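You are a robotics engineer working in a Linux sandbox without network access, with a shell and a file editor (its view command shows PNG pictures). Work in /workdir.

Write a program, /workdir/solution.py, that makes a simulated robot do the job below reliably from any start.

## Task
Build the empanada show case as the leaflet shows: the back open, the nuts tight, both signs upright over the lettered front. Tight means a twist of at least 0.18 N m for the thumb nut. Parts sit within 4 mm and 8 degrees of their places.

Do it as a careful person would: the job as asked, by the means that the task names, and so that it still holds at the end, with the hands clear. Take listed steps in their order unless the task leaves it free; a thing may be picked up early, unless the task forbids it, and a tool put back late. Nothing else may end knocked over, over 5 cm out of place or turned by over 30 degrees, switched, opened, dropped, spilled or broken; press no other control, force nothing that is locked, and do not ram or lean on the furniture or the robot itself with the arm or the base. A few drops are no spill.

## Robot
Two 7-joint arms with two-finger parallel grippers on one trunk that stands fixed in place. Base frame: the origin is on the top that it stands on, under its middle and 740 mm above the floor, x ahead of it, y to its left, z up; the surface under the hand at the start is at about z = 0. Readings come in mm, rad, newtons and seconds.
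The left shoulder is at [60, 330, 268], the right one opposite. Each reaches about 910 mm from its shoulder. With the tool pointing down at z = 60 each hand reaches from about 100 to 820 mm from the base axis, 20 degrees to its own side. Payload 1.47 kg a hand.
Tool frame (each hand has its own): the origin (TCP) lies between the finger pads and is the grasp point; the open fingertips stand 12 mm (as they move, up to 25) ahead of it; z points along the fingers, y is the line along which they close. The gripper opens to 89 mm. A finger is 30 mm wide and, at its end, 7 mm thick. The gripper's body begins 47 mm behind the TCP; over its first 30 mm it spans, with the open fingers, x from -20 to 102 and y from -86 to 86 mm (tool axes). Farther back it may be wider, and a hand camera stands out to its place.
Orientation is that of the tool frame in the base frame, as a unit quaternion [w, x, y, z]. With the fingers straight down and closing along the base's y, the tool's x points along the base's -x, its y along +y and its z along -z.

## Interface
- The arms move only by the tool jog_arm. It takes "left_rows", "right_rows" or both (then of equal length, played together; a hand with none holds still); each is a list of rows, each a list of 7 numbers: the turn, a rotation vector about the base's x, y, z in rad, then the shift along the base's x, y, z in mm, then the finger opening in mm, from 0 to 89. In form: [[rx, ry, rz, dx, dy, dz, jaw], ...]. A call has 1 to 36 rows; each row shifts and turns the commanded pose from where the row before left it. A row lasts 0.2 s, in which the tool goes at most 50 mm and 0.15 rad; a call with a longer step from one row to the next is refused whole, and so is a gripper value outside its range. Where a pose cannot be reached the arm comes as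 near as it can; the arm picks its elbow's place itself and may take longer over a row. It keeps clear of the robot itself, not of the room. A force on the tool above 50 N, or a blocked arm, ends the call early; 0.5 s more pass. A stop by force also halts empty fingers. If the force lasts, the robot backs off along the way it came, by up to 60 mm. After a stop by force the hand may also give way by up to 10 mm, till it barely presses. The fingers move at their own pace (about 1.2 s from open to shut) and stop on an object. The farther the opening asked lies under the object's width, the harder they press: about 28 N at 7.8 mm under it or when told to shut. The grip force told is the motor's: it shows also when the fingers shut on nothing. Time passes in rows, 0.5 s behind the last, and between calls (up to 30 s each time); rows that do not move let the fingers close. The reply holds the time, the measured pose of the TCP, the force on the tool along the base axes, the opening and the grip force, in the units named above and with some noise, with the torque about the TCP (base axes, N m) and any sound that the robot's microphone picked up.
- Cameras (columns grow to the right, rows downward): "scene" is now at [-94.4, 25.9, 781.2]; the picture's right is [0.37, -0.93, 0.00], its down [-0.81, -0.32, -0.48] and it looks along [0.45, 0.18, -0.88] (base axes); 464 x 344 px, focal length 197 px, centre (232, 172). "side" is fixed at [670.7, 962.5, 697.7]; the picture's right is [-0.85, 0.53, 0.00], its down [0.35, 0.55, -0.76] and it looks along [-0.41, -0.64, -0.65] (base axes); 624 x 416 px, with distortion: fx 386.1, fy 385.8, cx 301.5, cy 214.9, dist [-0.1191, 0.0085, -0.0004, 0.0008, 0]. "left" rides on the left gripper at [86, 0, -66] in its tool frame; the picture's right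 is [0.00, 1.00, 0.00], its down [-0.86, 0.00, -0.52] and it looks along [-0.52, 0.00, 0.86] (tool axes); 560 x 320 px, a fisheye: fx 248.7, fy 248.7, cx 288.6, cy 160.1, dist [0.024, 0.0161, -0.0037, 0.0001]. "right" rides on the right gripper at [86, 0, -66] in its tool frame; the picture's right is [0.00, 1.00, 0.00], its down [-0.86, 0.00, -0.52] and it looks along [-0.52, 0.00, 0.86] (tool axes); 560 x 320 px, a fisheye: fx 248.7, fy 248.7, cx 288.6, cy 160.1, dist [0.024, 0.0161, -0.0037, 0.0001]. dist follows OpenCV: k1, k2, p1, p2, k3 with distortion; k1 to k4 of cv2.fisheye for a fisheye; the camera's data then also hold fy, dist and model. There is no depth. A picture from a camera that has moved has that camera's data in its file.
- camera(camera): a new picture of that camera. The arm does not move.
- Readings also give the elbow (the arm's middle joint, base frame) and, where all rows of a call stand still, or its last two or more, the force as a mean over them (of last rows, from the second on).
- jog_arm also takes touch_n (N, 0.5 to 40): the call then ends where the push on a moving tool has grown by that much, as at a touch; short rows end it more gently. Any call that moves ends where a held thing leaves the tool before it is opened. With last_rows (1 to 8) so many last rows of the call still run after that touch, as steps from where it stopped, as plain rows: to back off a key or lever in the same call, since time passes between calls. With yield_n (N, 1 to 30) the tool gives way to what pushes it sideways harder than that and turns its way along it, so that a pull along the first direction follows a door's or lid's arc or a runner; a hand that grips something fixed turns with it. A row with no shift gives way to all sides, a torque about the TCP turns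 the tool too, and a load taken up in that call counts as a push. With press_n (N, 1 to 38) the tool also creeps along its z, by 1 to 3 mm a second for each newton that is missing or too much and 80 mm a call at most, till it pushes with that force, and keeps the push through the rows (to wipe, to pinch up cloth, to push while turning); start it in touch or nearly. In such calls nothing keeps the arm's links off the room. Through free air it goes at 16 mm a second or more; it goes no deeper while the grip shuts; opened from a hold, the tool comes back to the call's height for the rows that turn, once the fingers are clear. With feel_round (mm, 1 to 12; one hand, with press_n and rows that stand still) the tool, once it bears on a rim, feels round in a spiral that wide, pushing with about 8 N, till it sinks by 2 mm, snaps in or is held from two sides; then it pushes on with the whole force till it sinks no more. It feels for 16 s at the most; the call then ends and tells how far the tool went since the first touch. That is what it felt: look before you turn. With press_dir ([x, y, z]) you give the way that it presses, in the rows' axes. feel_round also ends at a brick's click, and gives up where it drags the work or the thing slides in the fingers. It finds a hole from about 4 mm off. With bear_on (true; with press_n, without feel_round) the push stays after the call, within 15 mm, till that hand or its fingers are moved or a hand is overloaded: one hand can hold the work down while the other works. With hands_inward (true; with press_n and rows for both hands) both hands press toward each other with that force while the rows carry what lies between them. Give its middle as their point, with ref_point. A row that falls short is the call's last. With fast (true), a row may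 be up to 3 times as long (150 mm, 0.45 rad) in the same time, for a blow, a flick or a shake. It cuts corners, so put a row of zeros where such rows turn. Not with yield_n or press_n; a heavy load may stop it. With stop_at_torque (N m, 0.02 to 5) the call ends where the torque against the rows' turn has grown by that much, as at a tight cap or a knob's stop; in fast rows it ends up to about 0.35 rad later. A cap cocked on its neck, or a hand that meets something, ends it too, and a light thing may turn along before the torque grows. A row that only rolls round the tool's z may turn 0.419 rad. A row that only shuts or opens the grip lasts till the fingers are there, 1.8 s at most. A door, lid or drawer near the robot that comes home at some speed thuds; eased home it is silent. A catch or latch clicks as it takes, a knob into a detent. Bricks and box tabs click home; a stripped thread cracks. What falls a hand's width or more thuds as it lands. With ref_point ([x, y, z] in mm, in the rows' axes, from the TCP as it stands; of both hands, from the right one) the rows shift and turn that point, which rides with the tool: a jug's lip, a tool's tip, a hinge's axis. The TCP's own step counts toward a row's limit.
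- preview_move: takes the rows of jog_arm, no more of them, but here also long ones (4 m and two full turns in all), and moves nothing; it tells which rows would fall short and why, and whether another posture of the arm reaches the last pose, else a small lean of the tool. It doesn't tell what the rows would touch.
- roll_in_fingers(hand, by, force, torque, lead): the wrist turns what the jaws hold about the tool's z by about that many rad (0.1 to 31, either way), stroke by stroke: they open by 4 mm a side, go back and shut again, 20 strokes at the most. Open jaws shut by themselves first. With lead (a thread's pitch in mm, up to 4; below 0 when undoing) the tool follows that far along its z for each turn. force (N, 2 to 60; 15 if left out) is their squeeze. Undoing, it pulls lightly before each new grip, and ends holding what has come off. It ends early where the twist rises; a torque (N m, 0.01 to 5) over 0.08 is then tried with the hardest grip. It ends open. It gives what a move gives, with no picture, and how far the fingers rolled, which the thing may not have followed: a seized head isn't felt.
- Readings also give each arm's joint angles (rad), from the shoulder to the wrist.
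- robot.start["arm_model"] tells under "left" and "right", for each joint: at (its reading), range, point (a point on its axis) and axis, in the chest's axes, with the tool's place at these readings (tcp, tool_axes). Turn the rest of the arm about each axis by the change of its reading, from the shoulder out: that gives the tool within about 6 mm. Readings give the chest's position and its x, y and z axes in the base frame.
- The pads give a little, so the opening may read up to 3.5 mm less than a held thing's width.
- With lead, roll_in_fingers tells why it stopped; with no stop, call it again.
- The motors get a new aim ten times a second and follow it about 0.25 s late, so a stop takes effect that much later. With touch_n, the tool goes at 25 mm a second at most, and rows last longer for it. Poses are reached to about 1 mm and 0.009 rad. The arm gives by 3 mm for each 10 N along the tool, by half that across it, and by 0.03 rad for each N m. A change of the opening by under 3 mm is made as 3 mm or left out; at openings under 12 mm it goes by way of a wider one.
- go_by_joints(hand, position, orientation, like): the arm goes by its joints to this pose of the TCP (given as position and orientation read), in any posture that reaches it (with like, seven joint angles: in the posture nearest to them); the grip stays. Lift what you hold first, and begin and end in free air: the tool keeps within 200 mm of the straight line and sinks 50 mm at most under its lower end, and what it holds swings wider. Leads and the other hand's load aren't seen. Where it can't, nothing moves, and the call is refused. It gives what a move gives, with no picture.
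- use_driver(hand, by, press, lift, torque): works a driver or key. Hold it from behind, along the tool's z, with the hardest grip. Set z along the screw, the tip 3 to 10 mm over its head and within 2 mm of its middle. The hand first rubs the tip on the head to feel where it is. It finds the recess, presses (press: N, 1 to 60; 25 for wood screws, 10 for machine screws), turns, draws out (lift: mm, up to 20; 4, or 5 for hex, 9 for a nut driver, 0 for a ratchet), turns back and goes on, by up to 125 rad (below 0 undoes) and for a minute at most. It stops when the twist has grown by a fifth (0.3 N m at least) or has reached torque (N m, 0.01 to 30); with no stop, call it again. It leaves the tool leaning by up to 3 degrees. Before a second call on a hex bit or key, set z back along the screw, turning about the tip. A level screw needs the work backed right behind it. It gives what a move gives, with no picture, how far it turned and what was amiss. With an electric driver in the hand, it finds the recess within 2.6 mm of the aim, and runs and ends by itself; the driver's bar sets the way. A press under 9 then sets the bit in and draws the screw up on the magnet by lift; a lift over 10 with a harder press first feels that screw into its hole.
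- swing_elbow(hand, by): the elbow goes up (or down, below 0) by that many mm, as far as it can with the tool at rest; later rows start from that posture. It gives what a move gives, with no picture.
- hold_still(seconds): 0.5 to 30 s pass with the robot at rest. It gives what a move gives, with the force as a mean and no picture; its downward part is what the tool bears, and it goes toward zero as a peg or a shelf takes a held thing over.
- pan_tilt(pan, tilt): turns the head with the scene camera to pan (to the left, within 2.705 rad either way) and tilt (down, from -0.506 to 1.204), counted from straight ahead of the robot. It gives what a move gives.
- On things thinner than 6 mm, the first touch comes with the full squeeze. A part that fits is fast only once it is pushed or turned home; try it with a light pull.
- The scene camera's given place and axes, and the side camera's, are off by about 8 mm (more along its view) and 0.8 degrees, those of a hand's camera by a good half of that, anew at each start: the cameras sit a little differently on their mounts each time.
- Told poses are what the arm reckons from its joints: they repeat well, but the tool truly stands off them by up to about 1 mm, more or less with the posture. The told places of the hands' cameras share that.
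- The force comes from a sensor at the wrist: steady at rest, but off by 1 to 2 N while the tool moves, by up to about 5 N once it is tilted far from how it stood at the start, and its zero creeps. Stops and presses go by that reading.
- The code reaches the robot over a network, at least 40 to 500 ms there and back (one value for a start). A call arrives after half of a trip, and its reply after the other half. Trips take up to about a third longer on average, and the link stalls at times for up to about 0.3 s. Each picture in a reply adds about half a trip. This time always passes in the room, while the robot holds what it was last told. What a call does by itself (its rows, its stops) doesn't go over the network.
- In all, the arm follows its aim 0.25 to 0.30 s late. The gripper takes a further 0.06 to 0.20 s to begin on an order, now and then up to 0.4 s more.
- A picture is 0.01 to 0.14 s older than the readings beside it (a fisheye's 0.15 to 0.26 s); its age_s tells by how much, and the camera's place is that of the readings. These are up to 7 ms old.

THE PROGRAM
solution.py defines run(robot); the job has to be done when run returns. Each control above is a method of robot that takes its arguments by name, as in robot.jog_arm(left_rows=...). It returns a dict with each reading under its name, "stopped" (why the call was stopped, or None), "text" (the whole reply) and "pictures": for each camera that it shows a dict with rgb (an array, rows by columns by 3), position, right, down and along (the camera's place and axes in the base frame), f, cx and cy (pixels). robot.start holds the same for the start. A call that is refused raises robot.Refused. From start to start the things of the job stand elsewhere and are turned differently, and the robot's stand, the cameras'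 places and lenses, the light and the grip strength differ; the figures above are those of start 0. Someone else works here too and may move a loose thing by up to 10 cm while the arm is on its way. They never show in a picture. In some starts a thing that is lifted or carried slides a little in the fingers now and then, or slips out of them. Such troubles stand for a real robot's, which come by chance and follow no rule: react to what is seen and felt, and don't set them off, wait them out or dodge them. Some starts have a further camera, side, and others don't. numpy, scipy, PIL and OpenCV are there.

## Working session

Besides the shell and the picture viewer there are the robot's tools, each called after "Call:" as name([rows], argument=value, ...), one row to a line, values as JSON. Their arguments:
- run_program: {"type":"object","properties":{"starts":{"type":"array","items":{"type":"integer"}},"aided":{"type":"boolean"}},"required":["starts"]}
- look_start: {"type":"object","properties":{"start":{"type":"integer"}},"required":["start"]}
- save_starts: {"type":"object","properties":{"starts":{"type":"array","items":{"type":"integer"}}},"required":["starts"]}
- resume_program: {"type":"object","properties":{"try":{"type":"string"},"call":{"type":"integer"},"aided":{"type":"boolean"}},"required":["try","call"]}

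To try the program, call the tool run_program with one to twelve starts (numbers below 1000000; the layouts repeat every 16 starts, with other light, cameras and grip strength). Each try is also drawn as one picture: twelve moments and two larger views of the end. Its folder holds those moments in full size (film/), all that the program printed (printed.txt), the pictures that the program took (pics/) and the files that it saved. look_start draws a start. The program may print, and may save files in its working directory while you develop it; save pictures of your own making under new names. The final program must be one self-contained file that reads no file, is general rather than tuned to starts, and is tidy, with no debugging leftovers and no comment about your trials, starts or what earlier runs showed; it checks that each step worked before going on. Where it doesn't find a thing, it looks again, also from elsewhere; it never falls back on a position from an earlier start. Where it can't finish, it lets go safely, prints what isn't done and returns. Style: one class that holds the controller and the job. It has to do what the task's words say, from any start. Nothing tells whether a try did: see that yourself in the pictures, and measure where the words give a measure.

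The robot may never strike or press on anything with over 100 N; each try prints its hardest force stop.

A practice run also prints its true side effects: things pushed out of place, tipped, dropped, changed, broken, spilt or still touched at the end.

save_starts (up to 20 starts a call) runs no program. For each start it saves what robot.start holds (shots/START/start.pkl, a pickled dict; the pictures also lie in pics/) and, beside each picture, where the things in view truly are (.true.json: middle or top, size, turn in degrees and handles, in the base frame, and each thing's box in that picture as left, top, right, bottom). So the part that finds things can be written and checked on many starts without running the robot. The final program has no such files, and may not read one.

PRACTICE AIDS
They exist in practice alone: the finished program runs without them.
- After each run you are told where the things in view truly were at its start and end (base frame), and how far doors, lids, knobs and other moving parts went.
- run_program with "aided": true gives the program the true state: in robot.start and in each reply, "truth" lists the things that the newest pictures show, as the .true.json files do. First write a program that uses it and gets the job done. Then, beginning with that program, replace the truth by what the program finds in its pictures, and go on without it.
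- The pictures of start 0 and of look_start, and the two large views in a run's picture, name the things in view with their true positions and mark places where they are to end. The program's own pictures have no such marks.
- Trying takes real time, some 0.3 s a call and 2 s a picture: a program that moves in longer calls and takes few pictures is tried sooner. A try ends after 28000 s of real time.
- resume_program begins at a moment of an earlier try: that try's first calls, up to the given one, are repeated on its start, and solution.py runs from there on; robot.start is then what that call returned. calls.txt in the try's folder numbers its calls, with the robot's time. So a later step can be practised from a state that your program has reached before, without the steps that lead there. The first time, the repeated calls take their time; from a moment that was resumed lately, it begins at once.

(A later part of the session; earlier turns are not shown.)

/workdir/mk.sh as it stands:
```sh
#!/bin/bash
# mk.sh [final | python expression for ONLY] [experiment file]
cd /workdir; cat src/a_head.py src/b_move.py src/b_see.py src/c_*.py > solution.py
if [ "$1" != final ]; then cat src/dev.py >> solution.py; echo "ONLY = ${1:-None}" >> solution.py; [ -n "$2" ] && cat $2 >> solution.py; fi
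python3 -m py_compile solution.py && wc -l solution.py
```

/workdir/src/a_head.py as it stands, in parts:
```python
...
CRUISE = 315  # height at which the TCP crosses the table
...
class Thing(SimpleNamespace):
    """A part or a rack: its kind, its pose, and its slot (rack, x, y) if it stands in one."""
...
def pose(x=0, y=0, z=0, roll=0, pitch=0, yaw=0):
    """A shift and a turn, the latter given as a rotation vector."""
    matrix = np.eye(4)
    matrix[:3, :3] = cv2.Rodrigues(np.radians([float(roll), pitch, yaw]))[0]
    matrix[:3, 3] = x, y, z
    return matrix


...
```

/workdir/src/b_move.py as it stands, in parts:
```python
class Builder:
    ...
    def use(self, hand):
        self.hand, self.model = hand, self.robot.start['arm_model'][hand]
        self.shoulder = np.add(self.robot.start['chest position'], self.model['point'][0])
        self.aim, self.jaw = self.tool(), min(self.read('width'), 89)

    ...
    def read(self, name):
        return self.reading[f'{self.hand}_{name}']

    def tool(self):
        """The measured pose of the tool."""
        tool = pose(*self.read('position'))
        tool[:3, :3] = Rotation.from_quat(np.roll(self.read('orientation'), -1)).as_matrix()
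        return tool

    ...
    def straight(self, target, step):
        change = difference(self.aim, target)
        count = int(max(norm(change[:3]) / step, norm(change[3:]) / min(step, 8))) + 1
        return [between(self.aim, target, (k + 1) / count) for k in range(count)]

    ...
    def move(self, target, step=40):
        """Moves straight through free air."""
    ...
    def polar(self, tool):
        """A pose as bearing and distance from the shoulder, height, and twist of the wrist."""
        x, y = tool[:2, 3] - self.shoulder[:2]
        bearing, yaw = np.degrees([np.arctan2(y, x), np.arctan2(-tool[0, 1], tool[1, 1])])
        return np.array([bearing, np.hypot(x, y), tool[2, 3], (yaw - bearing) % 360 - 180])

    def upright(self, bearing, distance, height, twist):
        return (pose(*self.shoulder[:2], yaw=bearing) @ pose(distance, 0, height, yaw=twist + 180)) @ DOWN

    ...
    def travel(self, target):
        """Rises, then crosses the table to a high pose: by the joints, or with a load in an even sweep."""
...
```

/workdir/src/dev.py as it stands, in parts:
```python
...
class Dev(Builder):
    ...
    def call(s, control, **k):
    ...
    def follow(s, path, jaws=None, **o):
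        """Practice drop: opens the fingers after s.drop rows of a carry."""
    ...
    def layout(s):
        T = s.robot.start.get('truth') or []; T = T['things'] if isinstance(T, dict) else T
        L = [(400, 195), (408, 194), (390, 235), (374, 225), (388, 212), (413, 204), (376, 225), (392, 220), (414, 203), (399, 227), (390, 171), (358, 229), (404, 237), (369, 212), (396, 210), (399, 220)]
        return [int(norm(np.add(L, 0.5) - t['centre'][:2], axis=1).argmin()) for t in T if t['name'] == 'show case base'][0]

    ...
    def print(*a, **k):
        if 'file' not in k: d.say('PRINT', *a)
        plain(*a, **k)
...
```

```bash
cd /workdir && cat > x10.py <<'EOF'
WALL = 600
def leaning(s, p, away, lean, twist):
    d = np.r_[np.array(away) / norm(away), 0]; z = -d * np.sin(np.radians(lean)) - np.array([0, 0, np.cos(np.radians(lean))])
    out = []
    for k in (1, -1):
        y = k * np.cross([0, 0, 1], d); t = pose(*p); t[:3, :3] = np.c_[np.cross(y, z), y, z]; out.append(t)
    return min(out, key=lambda t: abs(s.polar(t)[3] - twist))
def job(s):
    s.use('right'); s.travel(s.upright(-65, 470, CRUISE + 85, 35)); s.use('left')
    n = s.layout(); swing = 'side' in s.robot.start['pictures']; swing = abs(s.robot.start['head pan, tilt'][0] * 1000) % 2 > 1
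    def tell(w): print(w, s.tool()[:3, 3], 'j', np.round(s.read('joint angles'), 2).tolist(), 'elbow', s.read('elbow'), 'leant' in s.reading['text'])
    A, B = {4: (leaning(s, (157, 176, 315), (-.5, -.87), 54, 118), leaning(s, (297, -80, 315), (-.27, .96), 54, -15)),
            7: (leaning(s, (148.5, 168, 315), (-.5, -.87), 54, 122), leaning(s, (251, -88, 315), (.96, .26), 54, -100))}[n]
    for swing in (200, 0):
        s.travel(A); tell('A'); s.held = Thing('nut', pose()); s.gripping = lambda: True; s.travel(B); s.held = None; tell('B')
        for z in (230, 170, 120, 75, 35):
            if swing: r = s.call('swing_elbow', hand='left', by=swing); tell('  swung')
            ok = s.follow(s.straight(pose(z=z - 315) @ B, 15)); tell('down')
            if not ok or 'leant' in s.reading['text']: break
        if swing: s.move(B)
Dev.run = job
EOF
./mk.sh None x10.py
```

```text
1804 solution.py
```

Call:
run_program(starts=[116,119], aided=true)

```text
start 116: the program ran to its end; ended at 4 s after 2 calls; force stops 0; side effects: none; picture: runs/036_start116/film.png
truly, at the start (base frame, mm): show case base middle [388.0, 212.0, 84.0], turned -80.0 degrees; tea light middle [274.0, 28.0, 8.0], turned -95.0 degrees; tea light middle [468.0, 32.0, 8.0], turned -98.0 degrees; warming tray middle [364.0, -116.0, 10.0], turned -96.0 degrees; slotted post middle [195.0, -62.0, 68.0], turned -75.0 degrees; slotted post middle [210.0, -120.0, 68.0], turned -75.0 degrees; slotted post middle [225.0, -178.0, 68.0], turned -75.0 degrees; slotted post middle [240.0, -236.0, 68.0], turned -75.0 degrees; long pane middle [195.0, 554.0, 67.0], turned -64.0 degrees; short pane middle [174.0, 494.0, 67.0], turned -64.0 degrees; short pane middle [94.0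, 554.0, 67.0], turned -64.0 degrees; show case roof middle [501.0, 510.0, 17.0], turned -119.0 degrees; black flavour sign middle [134.0, 104.0, 30.0], turned -79.0 degrees; yellow flavour sign middle [181.0, 113.0, 30.0], turned -79.0 degrees; thumb nut middle [237.0, 314.0, 7.0], turned -78.0 degrees; thumb nut middle [181.0, 366.0, 7.0], turned -85.0 degrees
truly, at the end (base frame, mm): show case base middle [388.0, 212.0, 84.0], turned -80.0 degrees; tea light middle [274.0, 28.0, 8.0], turned -95.0 degrees; tea light middle [468.0, 32.0, 8.0], turned -98.0 degrees; warming tray middle [364.0, -116.0, 10.0], turned -96.0 degrees; slotted post middle [195.0, -62.0, 68.0], turned -75.0 degrees; slotted post middle [210.0, -120.0, 68.0], turned -75.0 degrees; slotted post middle [225.0, -178.0, 68.0], turned -75.0 degrees; slotted post middle [240.0, -236.0, 68.0], turned -75.0 degrees; long pane middle [195.0, 554.0, 67.0], turned -64.0 degrees; short pane middle [174.0, 494.0, 67.0], turned -64.0 degrees; short pane middle [94.0, 554.0, 67.0], turned -64.0 degrees; show case roof middle [501.0, 510.0, 17.0], turned -119.0 degrees; black flavour sign middle [134.0, 104.0, 30.0], turned -79.0 degrees; yellow flavour sign middle [181.0, 113.0, 30.0], turned -79.0 degrees; thumb nut middle [237.0, 314.0, 7.0], turned -78.0 degrees; thumb nut middle [181.0, 366.0, 7.0], turned -85.0 degrees
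st recent call last):
  File "solution.py", line 1777, in run
    try: d.run()
         ~~~~~^^
  File "solution.py", line 1793, in job
    n = s.layout(); swing = 'side' in s.robot.start['pictures']; swing = abs(s.robot.start['head pan, tilt'][0] * 1000) % 2 > 1
                                                                             ~~~~~~~~~~~~~^^^^^^^^^^^^^^^^^^
KeyError: 'head pan, tilt'

built 0
end 4.2 []

start 119: the program ran to its end; ended at 5 s after 2 calls; force stops 0; side effects: none; picture: runs/036_start119/film.png
truly, at the start (base frame, mm): show case base middle [392.0, 220.0, 84.0], turned -80.0 degrees; tea light middle [326.0, -6.0, 8.0], turned -98.0 degrees; tea light middle [420.0, 23.0, 8.0], turned -78.0 degrees; warming tray middle [425.0, -137.0, 10.0], turned -80.0 degrees; slotted post middle [128.0, -20.0, 68.0], turned -93.0 degrees; slotted post middle [125.0, -80.0, 68.0], turned -93.0 degrees; slotted post middle [121.0, -140.0, 68.0], turned -93.0 degrees; slotted post middle [118.0, -200.0, 68.0], turned -93.0 degrees; long pane middle [217.0, 520.0, 67.0], turned -81.0 degrees; short pane middle [179.0, 468.0, 67.0], turned -81.0 degrees; short pane middle [120.0, 550.0, 67.0], turned -81.0 degrees; show case roof middle [471.0, 535.0, 17.0], turned -73.0 degrees; black flavour sign middle [196.0, 71.0, 30.0], turned -87.0 degrees; yellow flavour sign middle [244.0, 74.0, 30.0], turned -87.0 degrees; thumb nut middle [175.0, 358.0, 7.0], turned -86.0 degrees; thumb nut middle [313.0, 387.0, 7.0], turned -122.0 degrees
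truly, at the end (base frame, mm): show case base middle [392.0, 220.0, 84.0], turned -80.0 degrees; tea light middle [326.0, -6.0, 8.0], turned -98.0 degrees; tea light middle [420.0, 23.0, 8.0], turned -78.0 degrees; warming tray middle [425.0, -137.0, 10.0], turned -80.0 degrees; slotted post middle [128.0, -20.0, 68.0], turned -93.0 degrees; slotted post middle [125.0, -80.0, 68.0], turned -93.0 degrees; slotted post middle [121.0, -140.0, 68.0], turned -93.0 degrees; slotted post middle [118.0, -200.0, 68.0], turned -93.0 degrees; long pane middle [217.0, 520.0, 67.0], turned -81.0 degrees; short pane middle [179.0, 468.0, 67.0], turned -81.0 degrees; short pane middle [120.0, 550.0, 67.0], turned -81.0 degrees; show case roof middle [471.0, 535.0, 17.0], turned -73.0 degrees; black flavour sign middle [196.0, 71.0, 30.0], turned -87.0 degrees; yellow flavour sign middle [244.0, 74.0, 30.0], turned -87.0 degrees; thumb nut middle [175.0, 358.0, 7.0], turned -86.0 degrees; thumb nut middle [313.0, 387.0, 7.0], turned -122.0 degrees
st recent call last):
  File "solution.py", line 1777, in run
    try: d.run()
         ~~~~~^^
  File "solution.py", line 1793, in job
    n = s.layout(); swing = 'side' in s.robot.start['pictures']; swing = abs(s.robot.start['head pan, tilt'][0] * 1000) % 2 > 1
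                                                                             ~~~~~~~~~~~~~^^^^^^^^^^^^^^^^^^
KeyError: 'head pan, tilt'

built 0
end 4.6 []
```

```bash
cd /workdir && sed -i "s/; swing = 'side' in.*$//" x10.py && ./mk.sh None x10.py
```

```text
1804 solution.py
```

Call:
run_program(starts=[116,119], aided=true)

```text
start 116: the program ran to its end; ended at 49 s after 24 calls; force stops 2, the hardest at 70 N; side effects: sc post0 is still touched; picture: runs/037_start116/film.png
truly, at the start (base frame, mm): show case base middle [388.0, 212.0, 84.0], turned -80.0 degrees; tea light middle [274.0, 28.0, 8.0], turned -95.0 degrees; tea light middle [468.0, 32.0, 8.0], turned -98.0 degrees; warming tray middle [364.0, -116.0, 10.0], turned -96.0 degrees; slotted post middle [195.0, -62.0, 68.0], turned -75.0 degrees; slotted post middle [210.0, -120.0, 68.0], turned -75.0 degrees; slotted post middle [225.0, -178.0, 68.0], turned -75.0 degrees; slotted post middle [240.0, -236.0, 68.0], turned -75.0 degrees; long pane middle [195.0, 554.0, 67.0], turned -64.0 degrees; short pane middle [174.0, 494.0, 67.0], turned -64.0 degrees; short pane middle [94.0, 554.0, 67.0], turned -64.0 degrees; show case roof middle [501.0, 510.0, 17.0], turned -119.0 degrees; black flavour sign middle [134.0, 104.0, 30.0], turned -79.0 degrees; yellow flavour sign middle [181.0, 113.0, 30.0], turned -79.0 degrees; thumb nut middle [237.0, 314.0, 7.0], turned -78.0 degrees; thumb nut middle [181.0, 366.0, 7.0], turned -85.0 degrees
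truly, at the end (base frame, mm): show case base middle [388.0, 212.0, 84.0], turned -80.0 degrees; tea light middle [274.0, 28.0, 8.0], turned -95.0 degrees; tea light middle [468.0, 32.0, 8.0], turned -98.0 degrees; warming tray middle [364.0, -116.0, 10.0], turned -96.0 degrees; slotted post middle [194.0, -61.0, 68.0], turned -64.0 degrees; slotted post middle [210.0, -120.0, 68.0], turned -75.0 degrees; slotted post middle [225.0, -178.0, 68.0], turned -75.0 degrees; slotted post middle [240.0, -236.0, 68.0], turned -75.0 degrees; long pane middle [195.0, 554.0, 67.0], turned -64.0 degrees; short pane middle [174.0, 494.0, 67.0], turned -64.0 degrees; short pane middle [94.0, 554.0, 67.0], turned -64.0 degrees; show case roof middle [501.0, 510.0, 17.0], turned -119.0 degrees; black flavour sign middle [134.0, 104.0, 30.0], turned -79.0 degrees; yellow flavour sign middle [181.0, 113.0, 30.0], turned -79.0 degrees; thumb nut middle [237.0, 314.0, 7.0], turned -78.0 degrees; thumb nut middle [181.0, 366.0, 7.0], turned -85.0 degrees
A [157.  176.7 314.3] j [1.54, -0.43, 0.07, 2.35, -0.42, 2.06, 2.61] elbow [54.0, 403.8, 556.0] False
B [296.6 -80.6 315. ] j [2.09, -0.95, -1.1, 2.55, -1.4, 0.41, 0.66] elbow [212.0, 500.0, 459.0] False
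  swung [297.  -80.1 315.2] j [1.56, -0.55, -0.53, 2.69, 0.14, 0.02, -0.47] elbow [85.0, 443.8, 542.1] False
down [296.8 -80.1 229.7] j [2.0, -0.45, -0.99, 2.8, 0.12, -0.3, -0.56] elbow [142.1, 405.1, 543.9] False
  swung [297.  -80.1 229.8] j [1.74, -0.26, -1.0, 2.72, -0.87, -0.37, 0.32] elbow [112.0, 370.1, 558.1] False
down [297.4 -80.5 169.9] j [1.78, 0.18, -1.09, 2.71, -0.87, -0.79, 0.46] elbow [88.9, 245.0, 552.0] False
  swung [297.2 -79.9 169.9] j [1.78, 0.18, -1.09, 2.71, -0.87, -0.79, 0.46] elbow [90.0, 246.0, 552.1] False
down [297.2 -80.6 120.3] j [1.65, 0.48, -0.93, 2.69, -0.75, -1.04, 0.47] elbow [89.0, 165.0, 514.1] False
  swung [297.  -80.3 119.9] j [1.36, 0.35, -0.62, 2.72, -0.69, -0.94, 0.3] elbow [119.0, 199.1, 529.0] False
down [299.1 -80.8  88.2] j [1.29, 0.49, -0.56, 2.66, -0.7, -1.03, 0.36] elbow [135.8, 168.0, 506.1] False
  swung [298.9 -80.9  87.8] j [1.18, 0.46, -0.44, 2.67, -0.69, -0.99, 0.3] elbow [146.2, 179.1, 510.1] False
down [305.4 -82.6  84.9] j [1.13, 0.47, -0.42, 2.64, -0.72, -0.97, 0.35] elbow [153.0, 181.1, 508.1] False
A [156.5 176.2 315.7] j [1.53, -0.43, 0.08, 2.34, -0.42, 2.06, 2.6] elbow [53.0, 403.9, 555.8] False
B [297.1 -80.  314.8] j [2.1, -0.96, -1.11, 2.55, -1.4, 0.41, 0.65] elbow [214.0, 501.1, 457.1] False
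down [296.9 -80.1 230.2] j [2.22, -0.9, -1.38, 2.57, -1.92, 0.29, 1.03] elbow [235.0, 476.8, 459.0] False
down [296.9 -80.2 170.1] j [2.34, -1.05, -1.57, 2.57, -2.24, 0.39, 1.18] elbow [274.9, 474.9, 414.0] False
down [297.2 -80.1 119.6] j [2.42, -1.16, -1.73, 2.56, -2.47, 0.46, 1.25] elbow [297.9, 470.0, 378.0] False
down [294.7 -82.7  88.8] j [2.47, -1.23, -1.83, 2.51, -2.5, 0.44, 1.25] elbow [312.0, 464.9, 353.1] False
down [293.6 -85.2  87.1] j [2.48, -1.24, -1.84, 2.49, -2.46, 0.39, 1.23] elbow [313.9, 462.1, 349.9] False
built 0
end 49.3 []

start 119: the program ran to its end; ended at 48 s after 19 calls; force stops 0; side effects: sc base is still touched; picture: runs/037_start119/film.png
truly, at the start (base frame, mm): show case base middle [392.0, 220.0, 84.0], turned -80.0 degrees; tea light middle [326.0, -6.0, 8.0], turned -98.0 degrees; tea light middle [420.0, 23.0, 8.0], turned -78.0 degrees; warming tray middle [425.0, -137.0, 10.0], turned -80.0 degrees; slotted post middle [128.0, -20.0, 68.0], turned -93.0 degrees; slotted post middle [125.0, -80.0, 68.0], turned -93.0 degrees; slotted post middle [121.0, -140.0, 68.0], turned -93.0 degrees; slotted post middle [118.0, -200.0, 68.0], turned -93.0 degrees; long pane middle [217.0, 520.0, 67.0], turned -81.0 degrees; short pane middle [179.0, 468.0, 67.0], turned -81.0 degrees; short pane middle [120.0, 550.0, 67.0], turned -81.0 degrees; show case roof middle [471.0, 535.0, 17.0], turned -73.0 degrees; black flavour sign middle [196.0, 71.0, 30.0], turned -87.0 degrees; yellow flavour sign middle [244.0, 74.0, 30.0], turned -87.0 degrees; thumb nut middle [175.0, 358.0, 7.0], turned -86.0 degrees; thumb nut middle [313.0, 387.0, 7.0], turned -122.0 degrees
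truly, at the end (base frame, mm): show case base middle [394.0, 222.0, 88.0], turned -80.0 degrees; tea light middle [326.0, -6.0, 8.0], turned -98.0 degrees; tea light middle [420.0, 23.0, 8.0], turned -78.0 degrees; warming tray middle [425.0, -137.0, 10.0], turned -80.0 degrees; slotted post middle [128.0, -20.0, 68.0], turned -93.0 degrees; slotted post middle [125.0, -80.0, 68.0], turned -93.0 degrees; slotted post middle [121.0, -140.0, 68.0], turned -93.0 degrees; slotted post middle [118.0, -200.0, 68.0], turned -93.0 degrees; long pane middle [217.0, 520.0, 67.0], turned -81.0 degrees; short pane middle [179.0, 468.0, 67.0], turned -81.0 degrees; short pane middle [120.0, 550.0, 67.0], turned -81.0 degrees; show case roof middle [471.0, 535.0, 17.0], turned -73.0 degrees; black flavour sign middle [196.0, 71.0, 30.0], turned -87.0 degrees; yellow flavour sign middle [244.0, 74.0, 30.0], turned -87.0 degrees; thumb nut middle [175.0, 358.0, 7.0], turned -86.0 degrees; thumb nut middle [313.0, 387.0, 7.0], turned -122.0 degrees
A [148.2 167.8 314.8] j [1.56, -0.39, 0.07, 2.32, -0.4, 2.07, 2.64] elbow [56.2, 393.9, 559.0] False
B [250.2 -87.8 315.2] j [2.94, -1.59, -1.14, 1.73, -0.61, 1.65, -1.09] elbow [357.0, 341.9, 285.0] False
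  swung [253.5 -87.1 314.4] j [2.78, -0.72, -1.67, 1.76, 0.21, 1.48, -1.76] elbow [263.2, 351.0, 484.7] False
down [251.1 -88.1 229.4] j [2.83, -0.79, -1.78, 1.89, 0.14, 1.33, -1.85] elbow [282.2, 348.1, 466.1] False
  swung [250.9 -87.8 229.9] j [3.01, -0.5, -2.09, 1.87, 0.44, 1.41, -2.09] elbow [228.1, 305.9, 512.1] False
down [250.7 -88.  169.5] j [2.98, -0.68, -2.04, 1.93, 0.28, 1.26, -2.06] elbow [268.0, 315.0, 480.9] False
  swung [251.  -87.9 169.6] j [3.0, -0.65, -2.07, 1.93, 0.31, 1.27, -2.08] elbow [263.0, 311.1, 485.0] False
down [250.8 -87.9 119.3] j [3.0, -0.81, -2.06, 1.96, 0.17, 1.16, -2.05] elbow [294.0, 316.0, 451.1] False
  swung [250.6 -87.8 119.7] j [3.03, -0.78, -2.1, 1.96, 0.22, 1.17, -2.09] elbow [287.9, 309.9, 459.2] False
down [250.9 -87.6  74.9] j [3.02, -0.93, -2.09, 1.96, 0.07, 1.09, -2.04] elbow [315.1, 316.0, 421.1] False
  swung [250.9 -87.7  75.1] j [3.04, -0.9, -2.12, 1.96, 0.11, 1.09, -2.07] elbow [310.0, 310.0, 427.9] False
down [251.  -87.9  34.9] j [3.02, -1.07, -2.1, 1.95, -0.07, 1.03, -2.0] elbow [333.9, 318.9, 384.9] False
A [148.8 167.3 315.4] j [1.59, -0.39, 0.05, 2.31, -0.41, 2.07, 2.64] elbow [58.0, 394.0, 559.2] False
B [251.2 -87.8 315. ] j [2.94, -1.59, -1.14, 1.73, -0.61, 1.65, -1.09] elbow [356.7, 342.1, 283.8] False
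down [250.6 -87.5 229.6] j [2.86, -1.66, -1.3, 1.84, -0.67, 1.55, -1.21] elbow [355.2, 364.0, 255.9] False
down [249.  -88.6 170.3] j [2.82, -1.67, -1.43, 1.89, -0.71, 1.47, -1.3] elbow [353.8, 374.0, 245.7] True
built 0
end 47.9 []
```

```bash
cd /workdir && sed -n '392,440p' runs/035_start113/log.txt | ./lg | grep -v "HELD" | cut -c1-200; echo; sed -n '396,402p' runs/035_start121/log.txt | ./lg | cut -c1-200;  sed -n '575,581p' runs/035_start119/log.txt | ./lg | cut -c1-200; for s in runs/035_start1*; do grep -E "fit#[0-9]* (short|long) pane" $s/log.txt | awk '$0 !~ /z8 /' | grep "z27" | awk '{printf "%s ", $6}'; echo; done
```

```text
 633.6 4 t6 [343.2 293. 262. ] case[-102. -62.2] tw99 w 24.0 F [0.2 0.1 -0.9] T [0.1,0.04,0.0]
 638.6 24 t7 [342.9 294.3 165.7] case[-103.3 -62.4] tw99 w 24.0 F [-0.1 4.2 -2. ] T [0.07,0.03,0.01] stop 22: TOUCH
 640.1 truth in hand [-0.6 0.1 0.6] tilt 1
 641.8 20 t6 [342.3 294.2 161.8] case[-103.2 -63. ] tw99 w 24.0 F [0.4 3.3 -1.6] T [0.08,0.04,0.01] stop 4: TOUCH
 643.2 truth in hand [-0.5 0.3 0.5] tilt 1
 644.3 1 [342.6 294.1 162.4] case[-103.1 -62.7] tw99 w 24.0 F [0.3 6.7 -3. ] T [0.09,0.01,-0.01]
 645.1 1 [342.5 294. 162.9] case[-103. -62.8] tw99 w 24.0 F [-0.9 7.8 -3.2] T [0.09,0.09,-0.01]
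 646.3 19 t6 [342.4 294. 162.8] case[-103. -62.9] tw99 w 24.0 F [-1.1 5.2 -0.7] T [0.09,0.17,0.0] stop 3: TOUCH
 647.6 truth in hand [-0.9 0.2 0.9] tilt 0
 648.8 1 [342.3 293.7 163.1] case[-102.7 -63.1] tw97 w 24.0 F [-1.9 7.7 -3. ] T [0.11,0.12,0.0]
 649.6 1 [342.2 293.5 163.3] case[-102.5 -63.2] tw97 w 24.0 F [-5.5 9.3 -3.8] T [0.14,0.08,0.0]
 650.9 19 t6 [342.1 293.5 163. ] case[-102.5 -63.3] tw97 w 24.0 F [-0.2 1. -0.6] T [0.07,0.04,0.01] stop 3: TOUCH
 652.2 truth in hand [-0.3 -0.3 0.8] tilt 0
 653.3 1 [342.1 293.6 163.9] case[-102.6 -63.3] tw101 w 24.0 F [-4.4 1.4 -1.5] T [0.09,0.09,-0.01]
 655.3 19 t6 [342.1 293.5 156. ] case[-102.5 -63.3] tw101 w 24.0 F [-3.2 1. -0.6] T [0.08,0.05,0.0] stop 7: TOUCH
 656.6 truth in hand [-0.3 -0.4 -0.3] tilt 0
 657.7 1 [342.1 293.7 156.1] case[-102.7 -63.3] tw99 w 24.0 F [-3.5 1.9 -2.3] T [0.3,0.36,0.0]
 658.6 1 [341.8 293.7 157.1] case[-102.7 -63.6] tw99 w 24.0 F [-4.1 4.8 -4.3] T [0.4,0.43,-0.01]
 659.7 16 t6 [342.1 293.7 157. ] case[-102.7 -63.3] tw99 w 24.0 F [-1.2 0. -0.5] T [0.08,0.03,0.0] stop 2: TOUCH
 661.0 truth in hand [-0.2 -0.6 0.5] tilt 0
 662.1 1 [342.3 293.4 157.8] case[-102.4 -63.1] tw100 w 24.0 F [-3.3 4.2 -2.4] T [0.03,0.0,0.0]
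 663.2 16 t6 [342.3 293.4 157.5] case[-102.4 -63.1] tw99 w 24.0 F [-2.9 1. -0.7] T [0.03,0.02,0.0] stop 2: TOUCH
 664.5 truth in hand [-1. 0.2 0.5] tilt 1
 664.5 PRINT post: the post would not go home
 666.2 4 [344.9 291.7 315.2] case[-100.6 -60.5] tw100 w 24.0 F [0.4 -0.3 -1.3] T [0.07,0.04,-0.01]
 667.7 4 [344.6 293.1 315.5] case[-102. -60.8] tw99 w 24.0 F [-0.1 -0.2 -1.1] T [0.04,-0.01,0.0]
 667.7 chose [343.4 292.8 131.4] slant 0 twist 99 room 11 berth 146 strain 0

 725.4 4 [414.8 328.4 314.9] case[-103.3 -1.1] tw-9 w 24.1 F [0.4 0.1 -0.2] T [-0.05,0.1,-0.02]
 727.9 go_b [403.5 257.6 314.5] case[-31.6 -0.3] tw-88 w 24.1 F [0.5 0. 0. ] T [-0.05,0.11,-0.02]
 727.9 chose [403.9 258. 315. ] slant 0 twist -88 room 99 berth 243 strain 0
 729.3 fit#130 base v56 q0.90 [398.6 225.5] d [0.9 0.2 -0. ] vs truth [-0.4 -1.5 -84. ] 0.3 z0 tilt 0/0
 729.3 fit#131 short pane v56 q0.42 [414.8 326.9] d [-1.2 0.6 -0.8] vs truth [-0.2 -1.1 0. ] -0.5 z27 tilt 0/0
 729.3 PRINT short pane: it does not show in its place
 729.3 ===== short pane [102. 0.]
1038.6 go_b [422.7 58.9 314.7] tw-45 w 24.0 F [0.2 0.9 -0.5] T [-0.16,0.04,0.01] hardest press of base,trunk or arm so far: 38 N
1038.6 chose [422.2 59.2 315. ] slant 0 twist -45 room 99 berth 294 strain 0
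1040.0 hold {'seconds': 0.5} [422.5 58.9 314.8] tw-45 w 24.0 F [0.3 1.1 -0.4] T [-0.18,0.04,0.02] hardest press of base,trunk or arm so far: 38 N
1040.0 fit#216 base v94 q0.46 [397.8 228.9] d [0.6 0.4 -0.1] vs truth [0.8 -1.1 -84. ] 0.2 z0 tilt 0/0
1040.0 fit#217 short pane v94 q0.98 [414.9 124.8] d [2.1 -3.5 0.1] vs truth [1.9 -3.2 0. ] 0.3 z27 tilt 0/0
1040.0 PRINT short pane: it does not show in its place
1040.0 ===== long pane [0. -62.]
q0.97 q0.93 q0.97 
q0.95 q0.92 q0.84 
q1.00 q0.78 q0.98 
q0.97 q0.72 q0.79 
q1.00 q0.85 q0.79 
q1.00 q0.99 q0.94 
q1.00 q0.99 q0.79 
q1.00 q0.98 q0.96 
q0.96 q0.79 q0.87 
q0.42 q0.98 q0.96 
q0.77 q0.96 q0.83 
q1.00 q0.97 q0.95 
```

```bash
cd /workdir && cat x8.py && grep -n -E "PRINT|DROP|TILTED|stock (short|long)|scoop|any#|chose|=====" runs/033_start89/log.txt | ./lg | cut -c1-200 | head -70
```

```text
WALL = 2300; PROBE = True
def job(s):
    s.use('right'); s.travel(s.upright(-65, 470, CRUISE + 85, 35)); s.use('left')
    steps = list(Builder.steps(s)); n = s.layout(); rng = np.random.default_rng(n + 200)
    def go(k, drop=None):
        if s.reading['time'] > 900: return
        s.drop = drop; s.build_in(*steps[k]); s.drop = None
    def late(kind, z, dx=0):
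        """practice drop near the case"""
        def bring(place, entry):
            del s.bring
            options = [s.case @ place @ pose(yaw=turn) @ inv(s.hold) for turn in ([0] if kind == 'roof' else turns(kind))]
            s.go_over(options, s.opening); s.move(s.case @ pose(0, -dx) @ inv(s.case) @ pose(z=z) @ s.aim); s.drop = 0; s.follow([s.aim]); s.drop = None
        s.bring = bring
    if n in (3, 7):
        s.survey('nut'); s.persist('nut', s.free_nuts); s.clear_hand()
    if n in (3, 7, 1):
        if n == 1: s.survey('nut')
        for kind in ('nut', 'nut', 'tea light'):
            nut = min(s.stock(kind), key=lambda t: s.cramped(t.where, t) + 1000 * getattr(t, 'done', 0)); nut.done = 1; s.tried = []
            nut.where = flipped(kind, nut.where); plain = Dev.track_loose
            s.say('=== turning a', kind, 'over')
            Dev.track_loose = lambda s, thing, close: plain(s, thing, False) if slant(thing.where) > 20 else s.look()
            try:
                for _ in range(2): s.take(nut); s.set_down()
                Dev.track_loose = plain
                if kind == 'tea light': s.look_round(nut.where); nut.where = flipped(kind, nut.where)
                s.say('=== and back'); others = [t for t in s.stock(kind) if t is not nut]; keep = s.stock
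                s.stock = lambda k: [nut] if k == kind else Builder.stock(s, k)
                s.fetch(kind); del s.stock; s.set_down(); s.look()
            except Trouble as e:
                print('TROUBLE', e); s.__dict__.pop('stock', 0); s.clear_hand()
            Dev.track_loose = plain
    elif n in (0, 4):
        late('tray', 0, {0: 0, 4: 60}[n]); go(2)
        for k in (3, 4, 5, 6): go(k)
        late('roof', -40, {0: 0, 4: 50}[n]); go(10)
    elif n in (8,):
        late('tray', 0, 100); go(2); late('roof', 0, 130); go(10)
    elif n in (2, 6, 10):
        for k in (3, 4, 5, 6, 10, 11, 14, 12): go(k)
    else:
        for k in (3, 4, 5, 6): go(k)
        go(7, int(rng.integers(6, 26))); go(8, int(rng.integers(6, 30))); go(9, int(rng.integers(6, 30)))
Dev.run = job
3: 4.7 ===== post [102. -62.]
55: 89.6 chose [176.5 -55.3 113. ] slant 0 twist -5 room 32 berth 47 strain 0
65: 105.5 chose [322.1 136.2 132. ] slant 0 twist 27 room 12 berth 193 strain 0
85: 126.2 ===== post [102. 62.]
88: 129.0 chose [189. -113.9 113. ] slant 0 twist -4 room 32 berth 44 strain 0
98: 145.6 chose [444.7 115.2 132. ] slant 0 twist -70 room 12 berth 301 strain 0
119: 168.1 ===== post [-102. 62.]
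122: 170.9 chose [201.3 -172.8 113. ] slant 0 twist -3 room 32 berth 15 strain 0
132: 189.4 chose [478.5 316.2 132. ] slant 0 twist 82 room 12 berth 279 strain 0
147: 207.6 ===== post [-102. -62.]
156: 216.7 chose [229.1 -228.6 120.2] slant 30 twist 85 room 66 berth 52 strain 0
167: 236.2 chose [311.1 -109.7 112.6] slant 30 twist 105 room 65 berth 184 strain 0
175: 249.2 chose [300. -120.8 105. ] slant 0 twist 107 room 61 berth 136 strain 0
185: 266.2 chose [355.8 336.7 132. ] slant 0 twist 79 room 12 berth 156 strain 0
200: 284.0 ===== short pane [-102. 0.]
203: 286.9 chose [212.9 487.7 113. ] slant 0 twist 69 room 4 berth 100 strain 0
212: 299.7 DROP short pane [345.6 425.3 315. ]
215: 304.5 PRINT short pane: the short pane left the fingers
244: 365.2 any#117 q0.87 [341.7 410.5 23.2] vs truth [0.7 0.5 0.2] -0.3 z0 tilt 74/73
245: 365.2 any#109 q0.87 [341.7 410.5 23.2] vs truth [0.7 0.5 0.2] -0.3 z0 tilt 74/73
246: 365.2 stock short pane [341.7 410.5 23.2] z axis [0.3 -0.9 0.3] vs truth [0.7 0.5 0.2] -0.3 z0 tilt 74/73
247: 365.2 TILTED short pane [341.0,410.0,23.0] case [-171.1 -89.1 23. ] 74 [0.0,46.0]
249: 365.2 scoop short pane [322.3 463.3 5.6] slant 73
251: 401.1 chose [406.5 393.8 54. ] slant 32 twist -122 room 6 berth 240 strain 0
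261: 423.5 chose [300. -86.9 109.3] slant 55 twist -30 room 27 berth 167 strain 0
269: 442.4 chose [417.3 327. 132. ] slant 0 twist -9 room 12 berth 225 strain 0
291: 480.6 chose [406. 257.8 315. ] slant 0 twist -88 room 99 berth 245 strain 0
294: 481.8 ===== short pane [102. 0.]
297: 484.8 chose [135.5 552.5 113. ] slant 0 twist -137 room 32 berth 105 strain 0
306: 497.5 DROP short pane [186.2 551.3 315. ]
309: 500.6 PRINT short pane: the short pane left the fingers
338: 562.8 any#155 q0.52 [220.2 559.9 62.1] vs truth [-0.8 -0.1 -4.9] -0.1 z8 tilt 10/14
339: 562.8 any#147 q0.52 [220.2 559.9 62.1] vs truth [-0.8 -0.1 -4.9] -0.1 z8 tilt 10/14
340: 562.8 stock short pane [220.2 559.9 59. ] z axis [0. 0. 1.] vs truth [-0.8 -0.1 -8. ] -0.1 z8 tilt 10/0
341: 562.8 TILTED long pane [235.0,554.0,67.0] case [-295.4 -217.6 67. ] 4 [8.0,126.0]
342: 562.8 TILTED short pane [221.0,560.0,67.0] case [-299. -232.4 67. ] 10 [8.0,125.0]
344: 562.8 scoop short pane [220. 559.8 0. ] slant 0
346: 591.3 chose [236.1 525.9 111. ] slant 0 twist 67 room 8 berth 131 strain 0
350: 602.3 PRINT short pane: the fingers missed the short pane
380: 667.5 any#183 q0.47 [217.3 558.5 61.1] vs truth [0.3 0.5 -5.9] 0.1 z8 tilt 0/4
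381: 667.5 any#188 q0.47 [217.3 558.5 61.1] vs truth [0.3 0.5 -5.9] 0.1 z8 tilt 0/4
382: 667.5 stock short pane [217.3 558.5 59. ] z axis [0. 0. 1.] vs truth [0.3 0.5 -8. ] 0.1 z8 tilt 0/0
384: 667.5 scoop short pane [217.3 558.5 0. ] slant 0
386: 696.6 chose [222.6 547.1 111. ] slant 0 twist 62 room 5 berth 141 strain 0
390: 707.8 PRINT short pane: the fingers missed the short pane
420: 773.3 any#217 q0.49 [215.6 557.6 61.3] vs truth [1.6 0.6 -5.7] -0.1 z8 tilt 0/2
421: 773.3 any#221 q0.49 [215.5 557.5 61.4] vs truth [1.5 0.5 -5.6] -0.1 z8 tilt 0/2
422: 773.3 stock short pane [215.5 557.5 59. ] z axis [0. 0. 1.] vs truth [1.5 0.5 -8. ] -0.1 z8 tilt 0/0
424: 773.3 scoop short pane [215.5 557.5 0. ] slant 0
426: 805.7 chose [199.7 591.6 111. ] slant 0 twist 53 room 6 berth 159 strain 0
430: 816.9 PRINT short pane: the fingers missed the short pane
456: 879.4 any#251 q0.85 [158.8 530.9 28.5] vs truth [0.8 -0.1 0.5] -0.1 z26 tilt 90/90
457: 879.4 any#243 q0.85 [158.8 530.9 28.5] vs truth [0.8 -0.1 0.5] -0.1 z26 tilt 90/90
458: 879.4 stock short pane [158.8 530.9 28.5] z axis [0.9 0.4 0. ] vs truth [0.8 -0.1 0.5] -0.1 z26 tilt 90/90
459: 879.4 TILTED short pane [158.0,531.0,28.0] case [-260.2 -289.5 28. ] 90 [26.0,30.0]
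461: 879.4 scoop short pane [105.7 505.1 28.5] slant 90
463: 911.6 chose [93.3 561.8 41.4] slant 44 twist 159 room 2 berth 90 strain 19
474: 941.7 chose [255.1 -105.5 109.3] slant 55 twist 21 room 57 berth 29 strain 0
483: 958.5 chose [383.4 125.8 132. ] slant 0 twist 23 room 12 berth 251 strain 0
505: 995.0 chose [394.7 194.9 315. ] slant 0 twist 102 room 99 berth 247 strain 0
```

```bash
cd /workdir && cat src/b_see.py | sed -n '130,260p'
```

```text
        places = np.float32(origin + cell * cells)
        known = (self.gaps(places, self.things()) < 0) | (self.gaps(places, self.fellows(kind)) < 7) | (self.berth(places) < 0)
        spaces = np.array([space, space])  # for the points inside and around
        spaces[0][tuple(cells[known].T)] = -0.1
        points, layer = np.vstack([inside, around]) / cell, np.repeat([0, 1], [len(inside), len(around)])
        weights = np.array([1 / len(inside), -1 / len(around)])[layer]

        def rate(middles, turnings):
            axes = turnings.as_matrix()
            index = np.clip(np.round(middles[:, :, None] + axes @ points.T), -1, np.array(space.shape)[:, None] - 1)
            foot = floor + cell * middles[:, 2] - abs(axes[:, 2]) @ halves(kind)
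            return spaces[(layer, *index.astype(int).transpose(1, 0, 2))] @ weights + np.minimum(foot + 2, 0) / 100

        odds = np.float64(space[tuple(cells.T)]) ** 2 * ~known + 1e-9
        turnings = Rotation.random(60000, random_state=0)
        middles = chance.choice(cells, 60000, p=odds / odds.sum()) - turnings.apply(chance.choice(inside, 60000) / cell)
        scores = np.concatenate([rate(middles[k:k + 3000], turnings[k:k + 3000]) for k in range(0, 60000, 3000)])
        for keep in np.geomspace(3000, 300, 60 if kind in ROUND else 300).astype(int):
            best = np.argsort(-scores)[:keep]
            middles, turnings, scores = middles[best], turnings[best], scores[best]
            step = np.exp(chance.uniform(-1.5, 1.5, (keep, 1)))
            shifted = middles + step * chance.normal(0, 0.6, (keep, 3))
            turned = turnings * Rotation.from_rotvec(step * chance.normal(0, 0.05, (keep, 3)))
            rated = rate(shifted, turned)
            gain = rated > scores
            middles[gain], turnings[gain], scores[gain] = shifted[gain], turned[gain], rated[gain]
        return [(score, pose(*origin + cell * centre, *turn) @ pose(z=-halves(kind)[2]))
                for score, centre, turn in zip(scores, middles, turnings.as_rotvec(degrees=True))]

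    # ---------------------------------------------------------------- fitting edges

    def probe(self, view, parts, where, reach):
        """The edges of a thing in a view, with the contrast found along each one's normal.

        The thing is given by its kind, or as a list of (kind, pose) of its parts.
        """
        eye = (view.told @ self.mount)[:3, 3]
        edges = np.vstack([moved(place, outline(kind, at(inv(where @ place), eye), slant(where) > 20))
                           for kind, place in ([(parts, pose())] if isinstance(parts, str) else parts)])
        points = at(where, edges[:, :3])
        pixels = self.project(view, points)
        along = self.project(view, at(where, edges[:, :3] + 0.3 * edges[:, 3:6])) - pixels
        along /= norm(along, axis=1)[:, None] + 1e-9
        normal = along[:, ::-1] * [1, -1]
        steps = np.arange(-2 * reach - 2, 2 * reach + 3) / 2
        path = pixels[:, None] + steps[:, None] * normal[:, None]
        colour = sum(self.sample(view.rgb, path + k * along[:, None]) for k in (-1, 0, 1)) / 3
        slope = (colour[:, 4:] + colour[:, 3:-1] - colour[:, 1:-3] - colour[:, :-4]) / 3
        contrast = np.where(edges[:, 6:].any(1)[:, None], np.einsum('ijk,ik->ij', slope, edges[:, 6:]),
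                            norm(slope, axis=2) / 1.7) * self.sample(view.free, path[:, 2:-2])
        seen = self.sample(view.free, pixels[None])[0] > 0
        return SimpleNamespace(view=view, points=points[seen], pixels=pixels[seen], normal=normal[seen],
                               contrast=contrast[seen], steps=steps[2:-2])

    @staticmethod
    def peaks(probe):
        """For each edge, the offset in pixels to the clearest contrast near it, and whether there is one."""
        value, steps = probe.contrast, probe.steps
        crest = (value[:, 1:-1] >= value[:, :-2]) & (value[:, 1:-1] >= value[:, 2:])
        index = (value[:, 1:-1] * crest * np.exp(-0.6 * (steps[1:-1] / steps[-1]) ** 2)).argmax(1) + 1
        before, top, after = (value[np.arange(len(value)), index + k] for k in (-1, 0, 1))
        offset = steps[index] + 0.25 * np.clip((before - after) / np.minimum(before - 2 * top + after, -1e-6), -1, 1)
        return offset, (top >= np.maximum(before, after)) & (top > 3)

    def slopes(self, probe, moves):
        """How far each edge shifts along its normal, in pixels, under each of some small moves."""
        return np.array([((self.project(probe.view, at(move, probe.points)) - probe.pixels) * probe.normal).sum(1)
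                         for move in moves]).T

    @staticmethod
    def solve(slopes, offsets, stiffness, drift):
        """A least-squares step that gives little weight to stray edges; stiffness holds back the drift."""
        step = np.zeros(slopes.shape[1])
        for spread in (1.5, 0.8, 0.5, 0.5):
            weighted = slopes.T / (1 + ((offsets - slopes @ step) / spread) ** 2)
            step = np.linalg.solve(weighted @ slopes + np.diag(stiffness), weighted @ offsets - stiffness * drift)
        return step

    def fit(self, parts, guess, views, doubt, frame=None):
        """Refines a pose that may be off by doubt (x, y, z, roll, pitch, yaw in the frame's axes).

        Returns the pose and the share of the visible edges that the pictures bear out.
        """
        frame = guess if frame is None else frame
        free = np.flatnonzero(doubt)
        axes, doubt, change = np.eye(6)[free], np.array(doubt, float)[free], np.zeros(len(free))
        moves = [frame @ pose(*axis / 10) @ inv(frame) for axis in axes]
        for search in (1, 0.25, 0, 0, 0):
            where = frame @ pose(*change @ axes) @ inv(frame) @ guess
            probes = [self.probe(view, parts, where, 40 if search else 2) for view in views]
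            if sum(len(probe.points) for probe in probes) < 12:
                return guess, 0.0
            slopes = 10 * np.vstack([self.slopes(probe, moves) for probe in probes])
            if search:
                pixels = search * doubt * np.percentile(abs(slopes), 90, axis=0)
                counts = np.clip(np.ceil(pixels / 0.8), 1, 11 if len(free) < 4 else 3).astype(int)
                trials = block(-counts, counts, 1) * search * doubt / counts
                trials = trials[np.random.default_rng(0).permutation(len(trials))[:15000]]
                value = np.vstack([probe.contrast for probe in probes]).clip(0)
                value = cv2.GaussianBlur(value / (value + 10), (21, 1), max(0.5, (pixels / counts).max()))
                cells = np.clip(2 * trials @ slopes.T + 80.5, 0, 160).astype(int)
                score = value[np.arange(len(value)), cells].mean(1)
                change += trials[(score - 0.01 * norm((change + trials) / doubt, axis=1)).argmax()]
            else:
                offsets, found = map(np.concatenate, zip(*map(self.peaks, probes)))
                change += self.solve(slopes[found], offsets[found], 1 / doubt ** 2, change)
        return frame @ pose(*change @ axes) @ inv(frame) @ guess, np.mean(found & (abs(offsets) < 1))

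    def align_camera(self, views, base):
        """Finds how the hand's camera sits on its mount from views all round the base; returns the base's pose."""
        small = [pose(*axis / 10) for axis in np.eye(6)]
        drift = np.zeros(9 + 3 * len(views))
        stiffness = np.r_[np.full(9, 0.01), np.full(3 * len(views), 10.0)]
        wobble = drift[9:].reshape(-1, 3)  # the arm stands a little differently in each view
        for reach in (9, 7, 5, 3, 2, 2, 2):
            rows, offsets = [], []
            for k, view in enumerate(views):
                probe = self.probe(view, self.landmarks(), pose(*wobble[k]) @ base, reach)
                offset, found = self.peaks(probe)
                camera = view.told @ self.mount
                row = np.zeros((len(offset), len(drift)))
                row[:, :6] = self.slopes(probe, [camera @ inv(move) @ inv(camera) for move in small])
                row[:, 6:9] = self.slopes(probe, [base @ small[i] @ inv(base) for i in (0, 1, 5)])
                row[:, 9 + 3 * k:12 + 3 * k] = self.slopes(probe, small[:3])
                rows.append(10 * row[found])
                offsets.append(offset[found])
            step = self.solve(np.vstack(rows), np.concatenate(offsets), stiffness, drift)
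            drift += step
            self.mount = self.mount @ pose(*step[:6])
            base = base @ pose(step[6], step[7], yaw=step[8])
        return base
```

```bash
cd /workdir && sed -n '346,351p;386,391p;426,431p' runs/033_start89/log.txt | ./lg | cut -c1-200; grep -n -B9 "fingers missed" runs/033_start91/log.txt | ./lg | cut -c1-200; grep -n -E "any#|TILTED" runs/033_start91/log.txt | ./lg | cut -c1-170; cat show.py
```

```text
 591.3 chose [236.1 525.9 111. ] slant 0 twist 67 room 8 berth 131 strain 0
 592.9 4 [235.7 525.9 156.5] tw67 w 36.0 F [-0.1 -0.1 -0.4] T [-0.01,-0.02,-0.01]
 596.6 15 t3 [235.7 526.2 111.2] tw67 w 36.0 F [-0.1 -0.1 0. ] T [-0.01,-0.03,0.0]
 602.3 1 [235.8 526.2 111.1] tw67 w 10.0 F [0.5 0.1 -0.2] T [0.01,-0.03,-0.04]
 602.3 PRINT short pane: the fingers missed the short pane
 603.7 1 [235.8 526.2 111.1] tw67 w 36.4 F [-0.1 -0.2 0. ] T [0.01,-0.02,-0.01]
 696.6 chose [222.6 547.1 111. ] slant 0 twist 62 room 5 berth 141 strain 0
 698.2 4 [222.7 546.7 156. ] tw62 w 35.6 F [-0.2 -0.1 0.5] T [-0.01,-0.04,-0.01]
 702.1 16 t3 [222.7 547. 111.5] tw62 w 35.6 F [-0.2 -0.2 0.3] T [0.02,-0.04,-0.01]
 707.8 1 [222.7 546.9 111.4] tw62 w 10.0 F [0.4 0.2 0.2] T [0.03,-0.09,-0.01]
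 707.8 PRINT short pane: the fingers missed the short pane
 709.0 1 [222.7 546.9 111.3] tw62 w 36.4 F [-0.4 -0.1 0.2] T [0.0,-0.07,-0.01]
 805.7 chose [199.7 591.6 111. ] slant 0 twist 53 room 6 berth 159 strain 0
 807.3 4 [199.4 590.9 156.4] tw53 w 35.6 F [-0.2 -0.3 -0.2] T [0.02,-0.04,-0.01]
 811.2 16 t3 [200. 591.7 110.9] tw53 w 35.6 F [-0.1 -0.2 -0.1] T [0.01,-0.01,-0.01]
 816.9 1 [200.1 591.8 111. ] tw53 w 10.0 F [0.5 0.3 -0.3] T [0.02,-0.04,0.01]
 816.9 PRINT short pane: the fingers missed the short pane
 818.4 1 [200.1 591.8 111. ] tw53 w 36.4 F [0. -0.3 -0.3] T [0.02,0.0,-0.02]
265- 389.3 TILTED short pane [126.0,489.0,76.0] case [-266.8 -222.6 76. ] 26 [21.0,130.0]
266- 389.3 TILTED short pane [116.0,583.0,67.0] case [-361.1 -229.8 67. ] 4 [8.0,126.0]
267- 389.3 stock roof[457. 508.] tray[341. -82.] tea light[354. 36.] tea light[270. 40.] nut[196. 300.] nut[220. 236.] nut[61. 245.] nut[124. 162.] long pane short pane yellow sign black sign short pa
268- 389.3 scoop short pane [150.2 485.7 22.8] slant 24
269- 423.7 go_b [46.8 538.4 315.2] tw-12 w 88.8 F [-0.1 -0.2 0.1] T [0.04,0.01,-0.01]
270- 423.7 chose [110.9 528.8 124.4] slant 24 twist 6 room 3 berth 96 strain 0
271- 425.4 4 [93.8 531.1 165.2] tw1 w 35.6 F [-0.1 -0.1 0.2] T [0.03,0.0,-0.01]
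272- 429.2 16 t3 [110.9 528.5 124.1] tw6 w 35.6 F [-0.1 -0.1 0.4] T [0.01,0.02,-0.01]
273- 434.8 1 [110.6 528.5 124.2] tw5 w 17.2 F [-1.4 -0.1 0.4] T [0.06,0.11,0.06]
274: 434.8 PRINT short pane: the fingers missed the short pane
262: 389.3 any#108 q0.54 [126.3 488.9 76.7] vs truth [0.3 -0.1 0.7] -0.5 z21 tilt 26/24
263: 389.3 any#116 q0.54 [126.3 488.9 76.7] vs truth [0.3 -0.1 0.7] -0.5 z21 tilt 26/24
265: 389.3 TILTED short pane [126.0,489.0,76.0] case [-266.8 -222.6 76. ] 26 [21.0,130.0]
266: 389.3 TILTED short pane [116.0,583.0,67.0] case [-361.1 -229.8 67. ] 4 [8.0,126.0]
304: 496.0 any#149 q0.55 [131.8 489.4 77. ] vs truth [-0.2 -0.6 1. ] -0.5 z21 tilt 25/23
305: 496.0 any#141 q0.55 [131.8 489.4 77. ] vs truth [-0.2 -0.6 1. ] -0.5 z21 tilt 25/23
307: 496.0 TILTED short pane [132.0,490.0,76.0] case [-267.6 -216.8 76. ] 25 [21.0,130.0]
380: 632.5 TILTED short pane [122.0,582.0,67.0] case [-359.5 -224. 67. ] 4 [8.0,126.0]
425: 720.5 any#210 q0.80 [349.2 430.3 14.7] vs truth [-0.8 0.3 0.7] -0.3 z0 tilt 83/82
426: 720.5 any#202 q0.80 [349.2 430.3 14.7] vs truth [-0.8 0.3 0.7] -0.3 z0 tilt 83/82
428: 720.5 TILTED short pane [350.0,430.0,14.0] case [-200.9 -0.9 14. ] 83 [0.0,28.0]
486: 841.4 any#245 q0.88 [146.9 522.2 29.2] vs truth [-1.1 -0.8 1.2] 0.2 z26 tilt 90/90
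487: 841.4 any#237 q0.88 [146.9 522.2 29.2] vs truth [-1.1 -0.8 1.2] 0.2 z26 tilt 90/90
489: 841.4 TILTED long pane [148.0,523.0,28.0] case [-299.9 -200.1 28. ] 90 [26.0,30.0]
490: 841.4 TILTED short pane [350.0,430.0,14.0] case [-201.1 -0.9 14. ] 83 [0.0,28.0]
import sys,cv2,numpy as np
# show.py out cols scale files...   (hand pictures are turned upright)
out,cols,sc=sys.argv[1],int(sys.argv[2]),float(sys.argv[3])
ims=[]
for f in sys.argv[4:]:
    i=cv2.imread(f)
    if i.shape[:2]==(320,560): i=i[::-1,::-1]
    i=cv2.resize(i,None,fx=sc,fy=sc,interpolation=cv2.INTER_CUBIC)
    cv2.putText(i,f.split('/')[-1][:-4],(5,16),0,0.55,(0,255,255),1)
    ims.append(i)
h=max(i.shape[0] for i in ims); w=max(i.shape[1] for i in ims)
M=np.zeros(((len(ims)+cols-1)//cols*h,cols*w,3),np.uint8)
for k,i in enumerate(ims): M[(k//cols)*h:(k//cols)*h+i.shape[0],(k%cols)*w:(k%cols)*w+i.shape[1]]=i
cv2.imwrite(out,M)
```

```bash
cd /workdir && ls -t *.png | head -80 | tr '\n' ' '; ls runs | sed 's/_start.*//' | uniq -c | tr '\n' ' '; ls runs/00[1-3]*/ | head -60 | tr '\n' ' '
```

```text
      1 002       1 003       1 004       1 005       1 006       1 007       1 008       1 009       1 010       1 011       4 012      12 013       4 014       6 015       6 016       2 017      12 018       1 019       1 020       1 021       1 022       1 023       1 024       1 025       1 026       1 027       6 028      12 029      12 030       9 031       4 032      12 033       8 034      12 035       2 036       2 037 runs/002_start0/: base0.pkl base0.png calls.txt film film.png leaf0.pkl leaf0.png leaf1.pkl leaf1.png leaf2.pkl leaf2.png leaf3.pkl leaf3.png leaf4.pkl leaf4.png leaf5.pkl leaf5.png leaf6.pkl leaf6.png pics posts0.pkl posts0.png printed.txt roof0.pkl roof0.png solution.py  runs/003_start0/: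 calls.txt film film.png jaw0.pkl jaw0.png jaw10.pkl jaw10.png jaw30.pkl jaw30.png jaw60.pkl jaw60.png lb0.pkl lb0.png lb1.pkl lb1.png lb2.pkl lb2.png lb3.pkl lb3.png lb4.pkl lb4.png lb5.pkl lb5.png nut0.pkl nut0.png nut1.pkl nut1.png pane0.pkl pane0.png pane1.pkl pane1.png ls: cannot access '*.png': No such file or directory
```

```bash
cd /workdir && mkdir -p tmp && python3 show.py tmp/a.png 2 1.6 runs/002_start0/leaf[1-4].png
```

```text
(no output)
```

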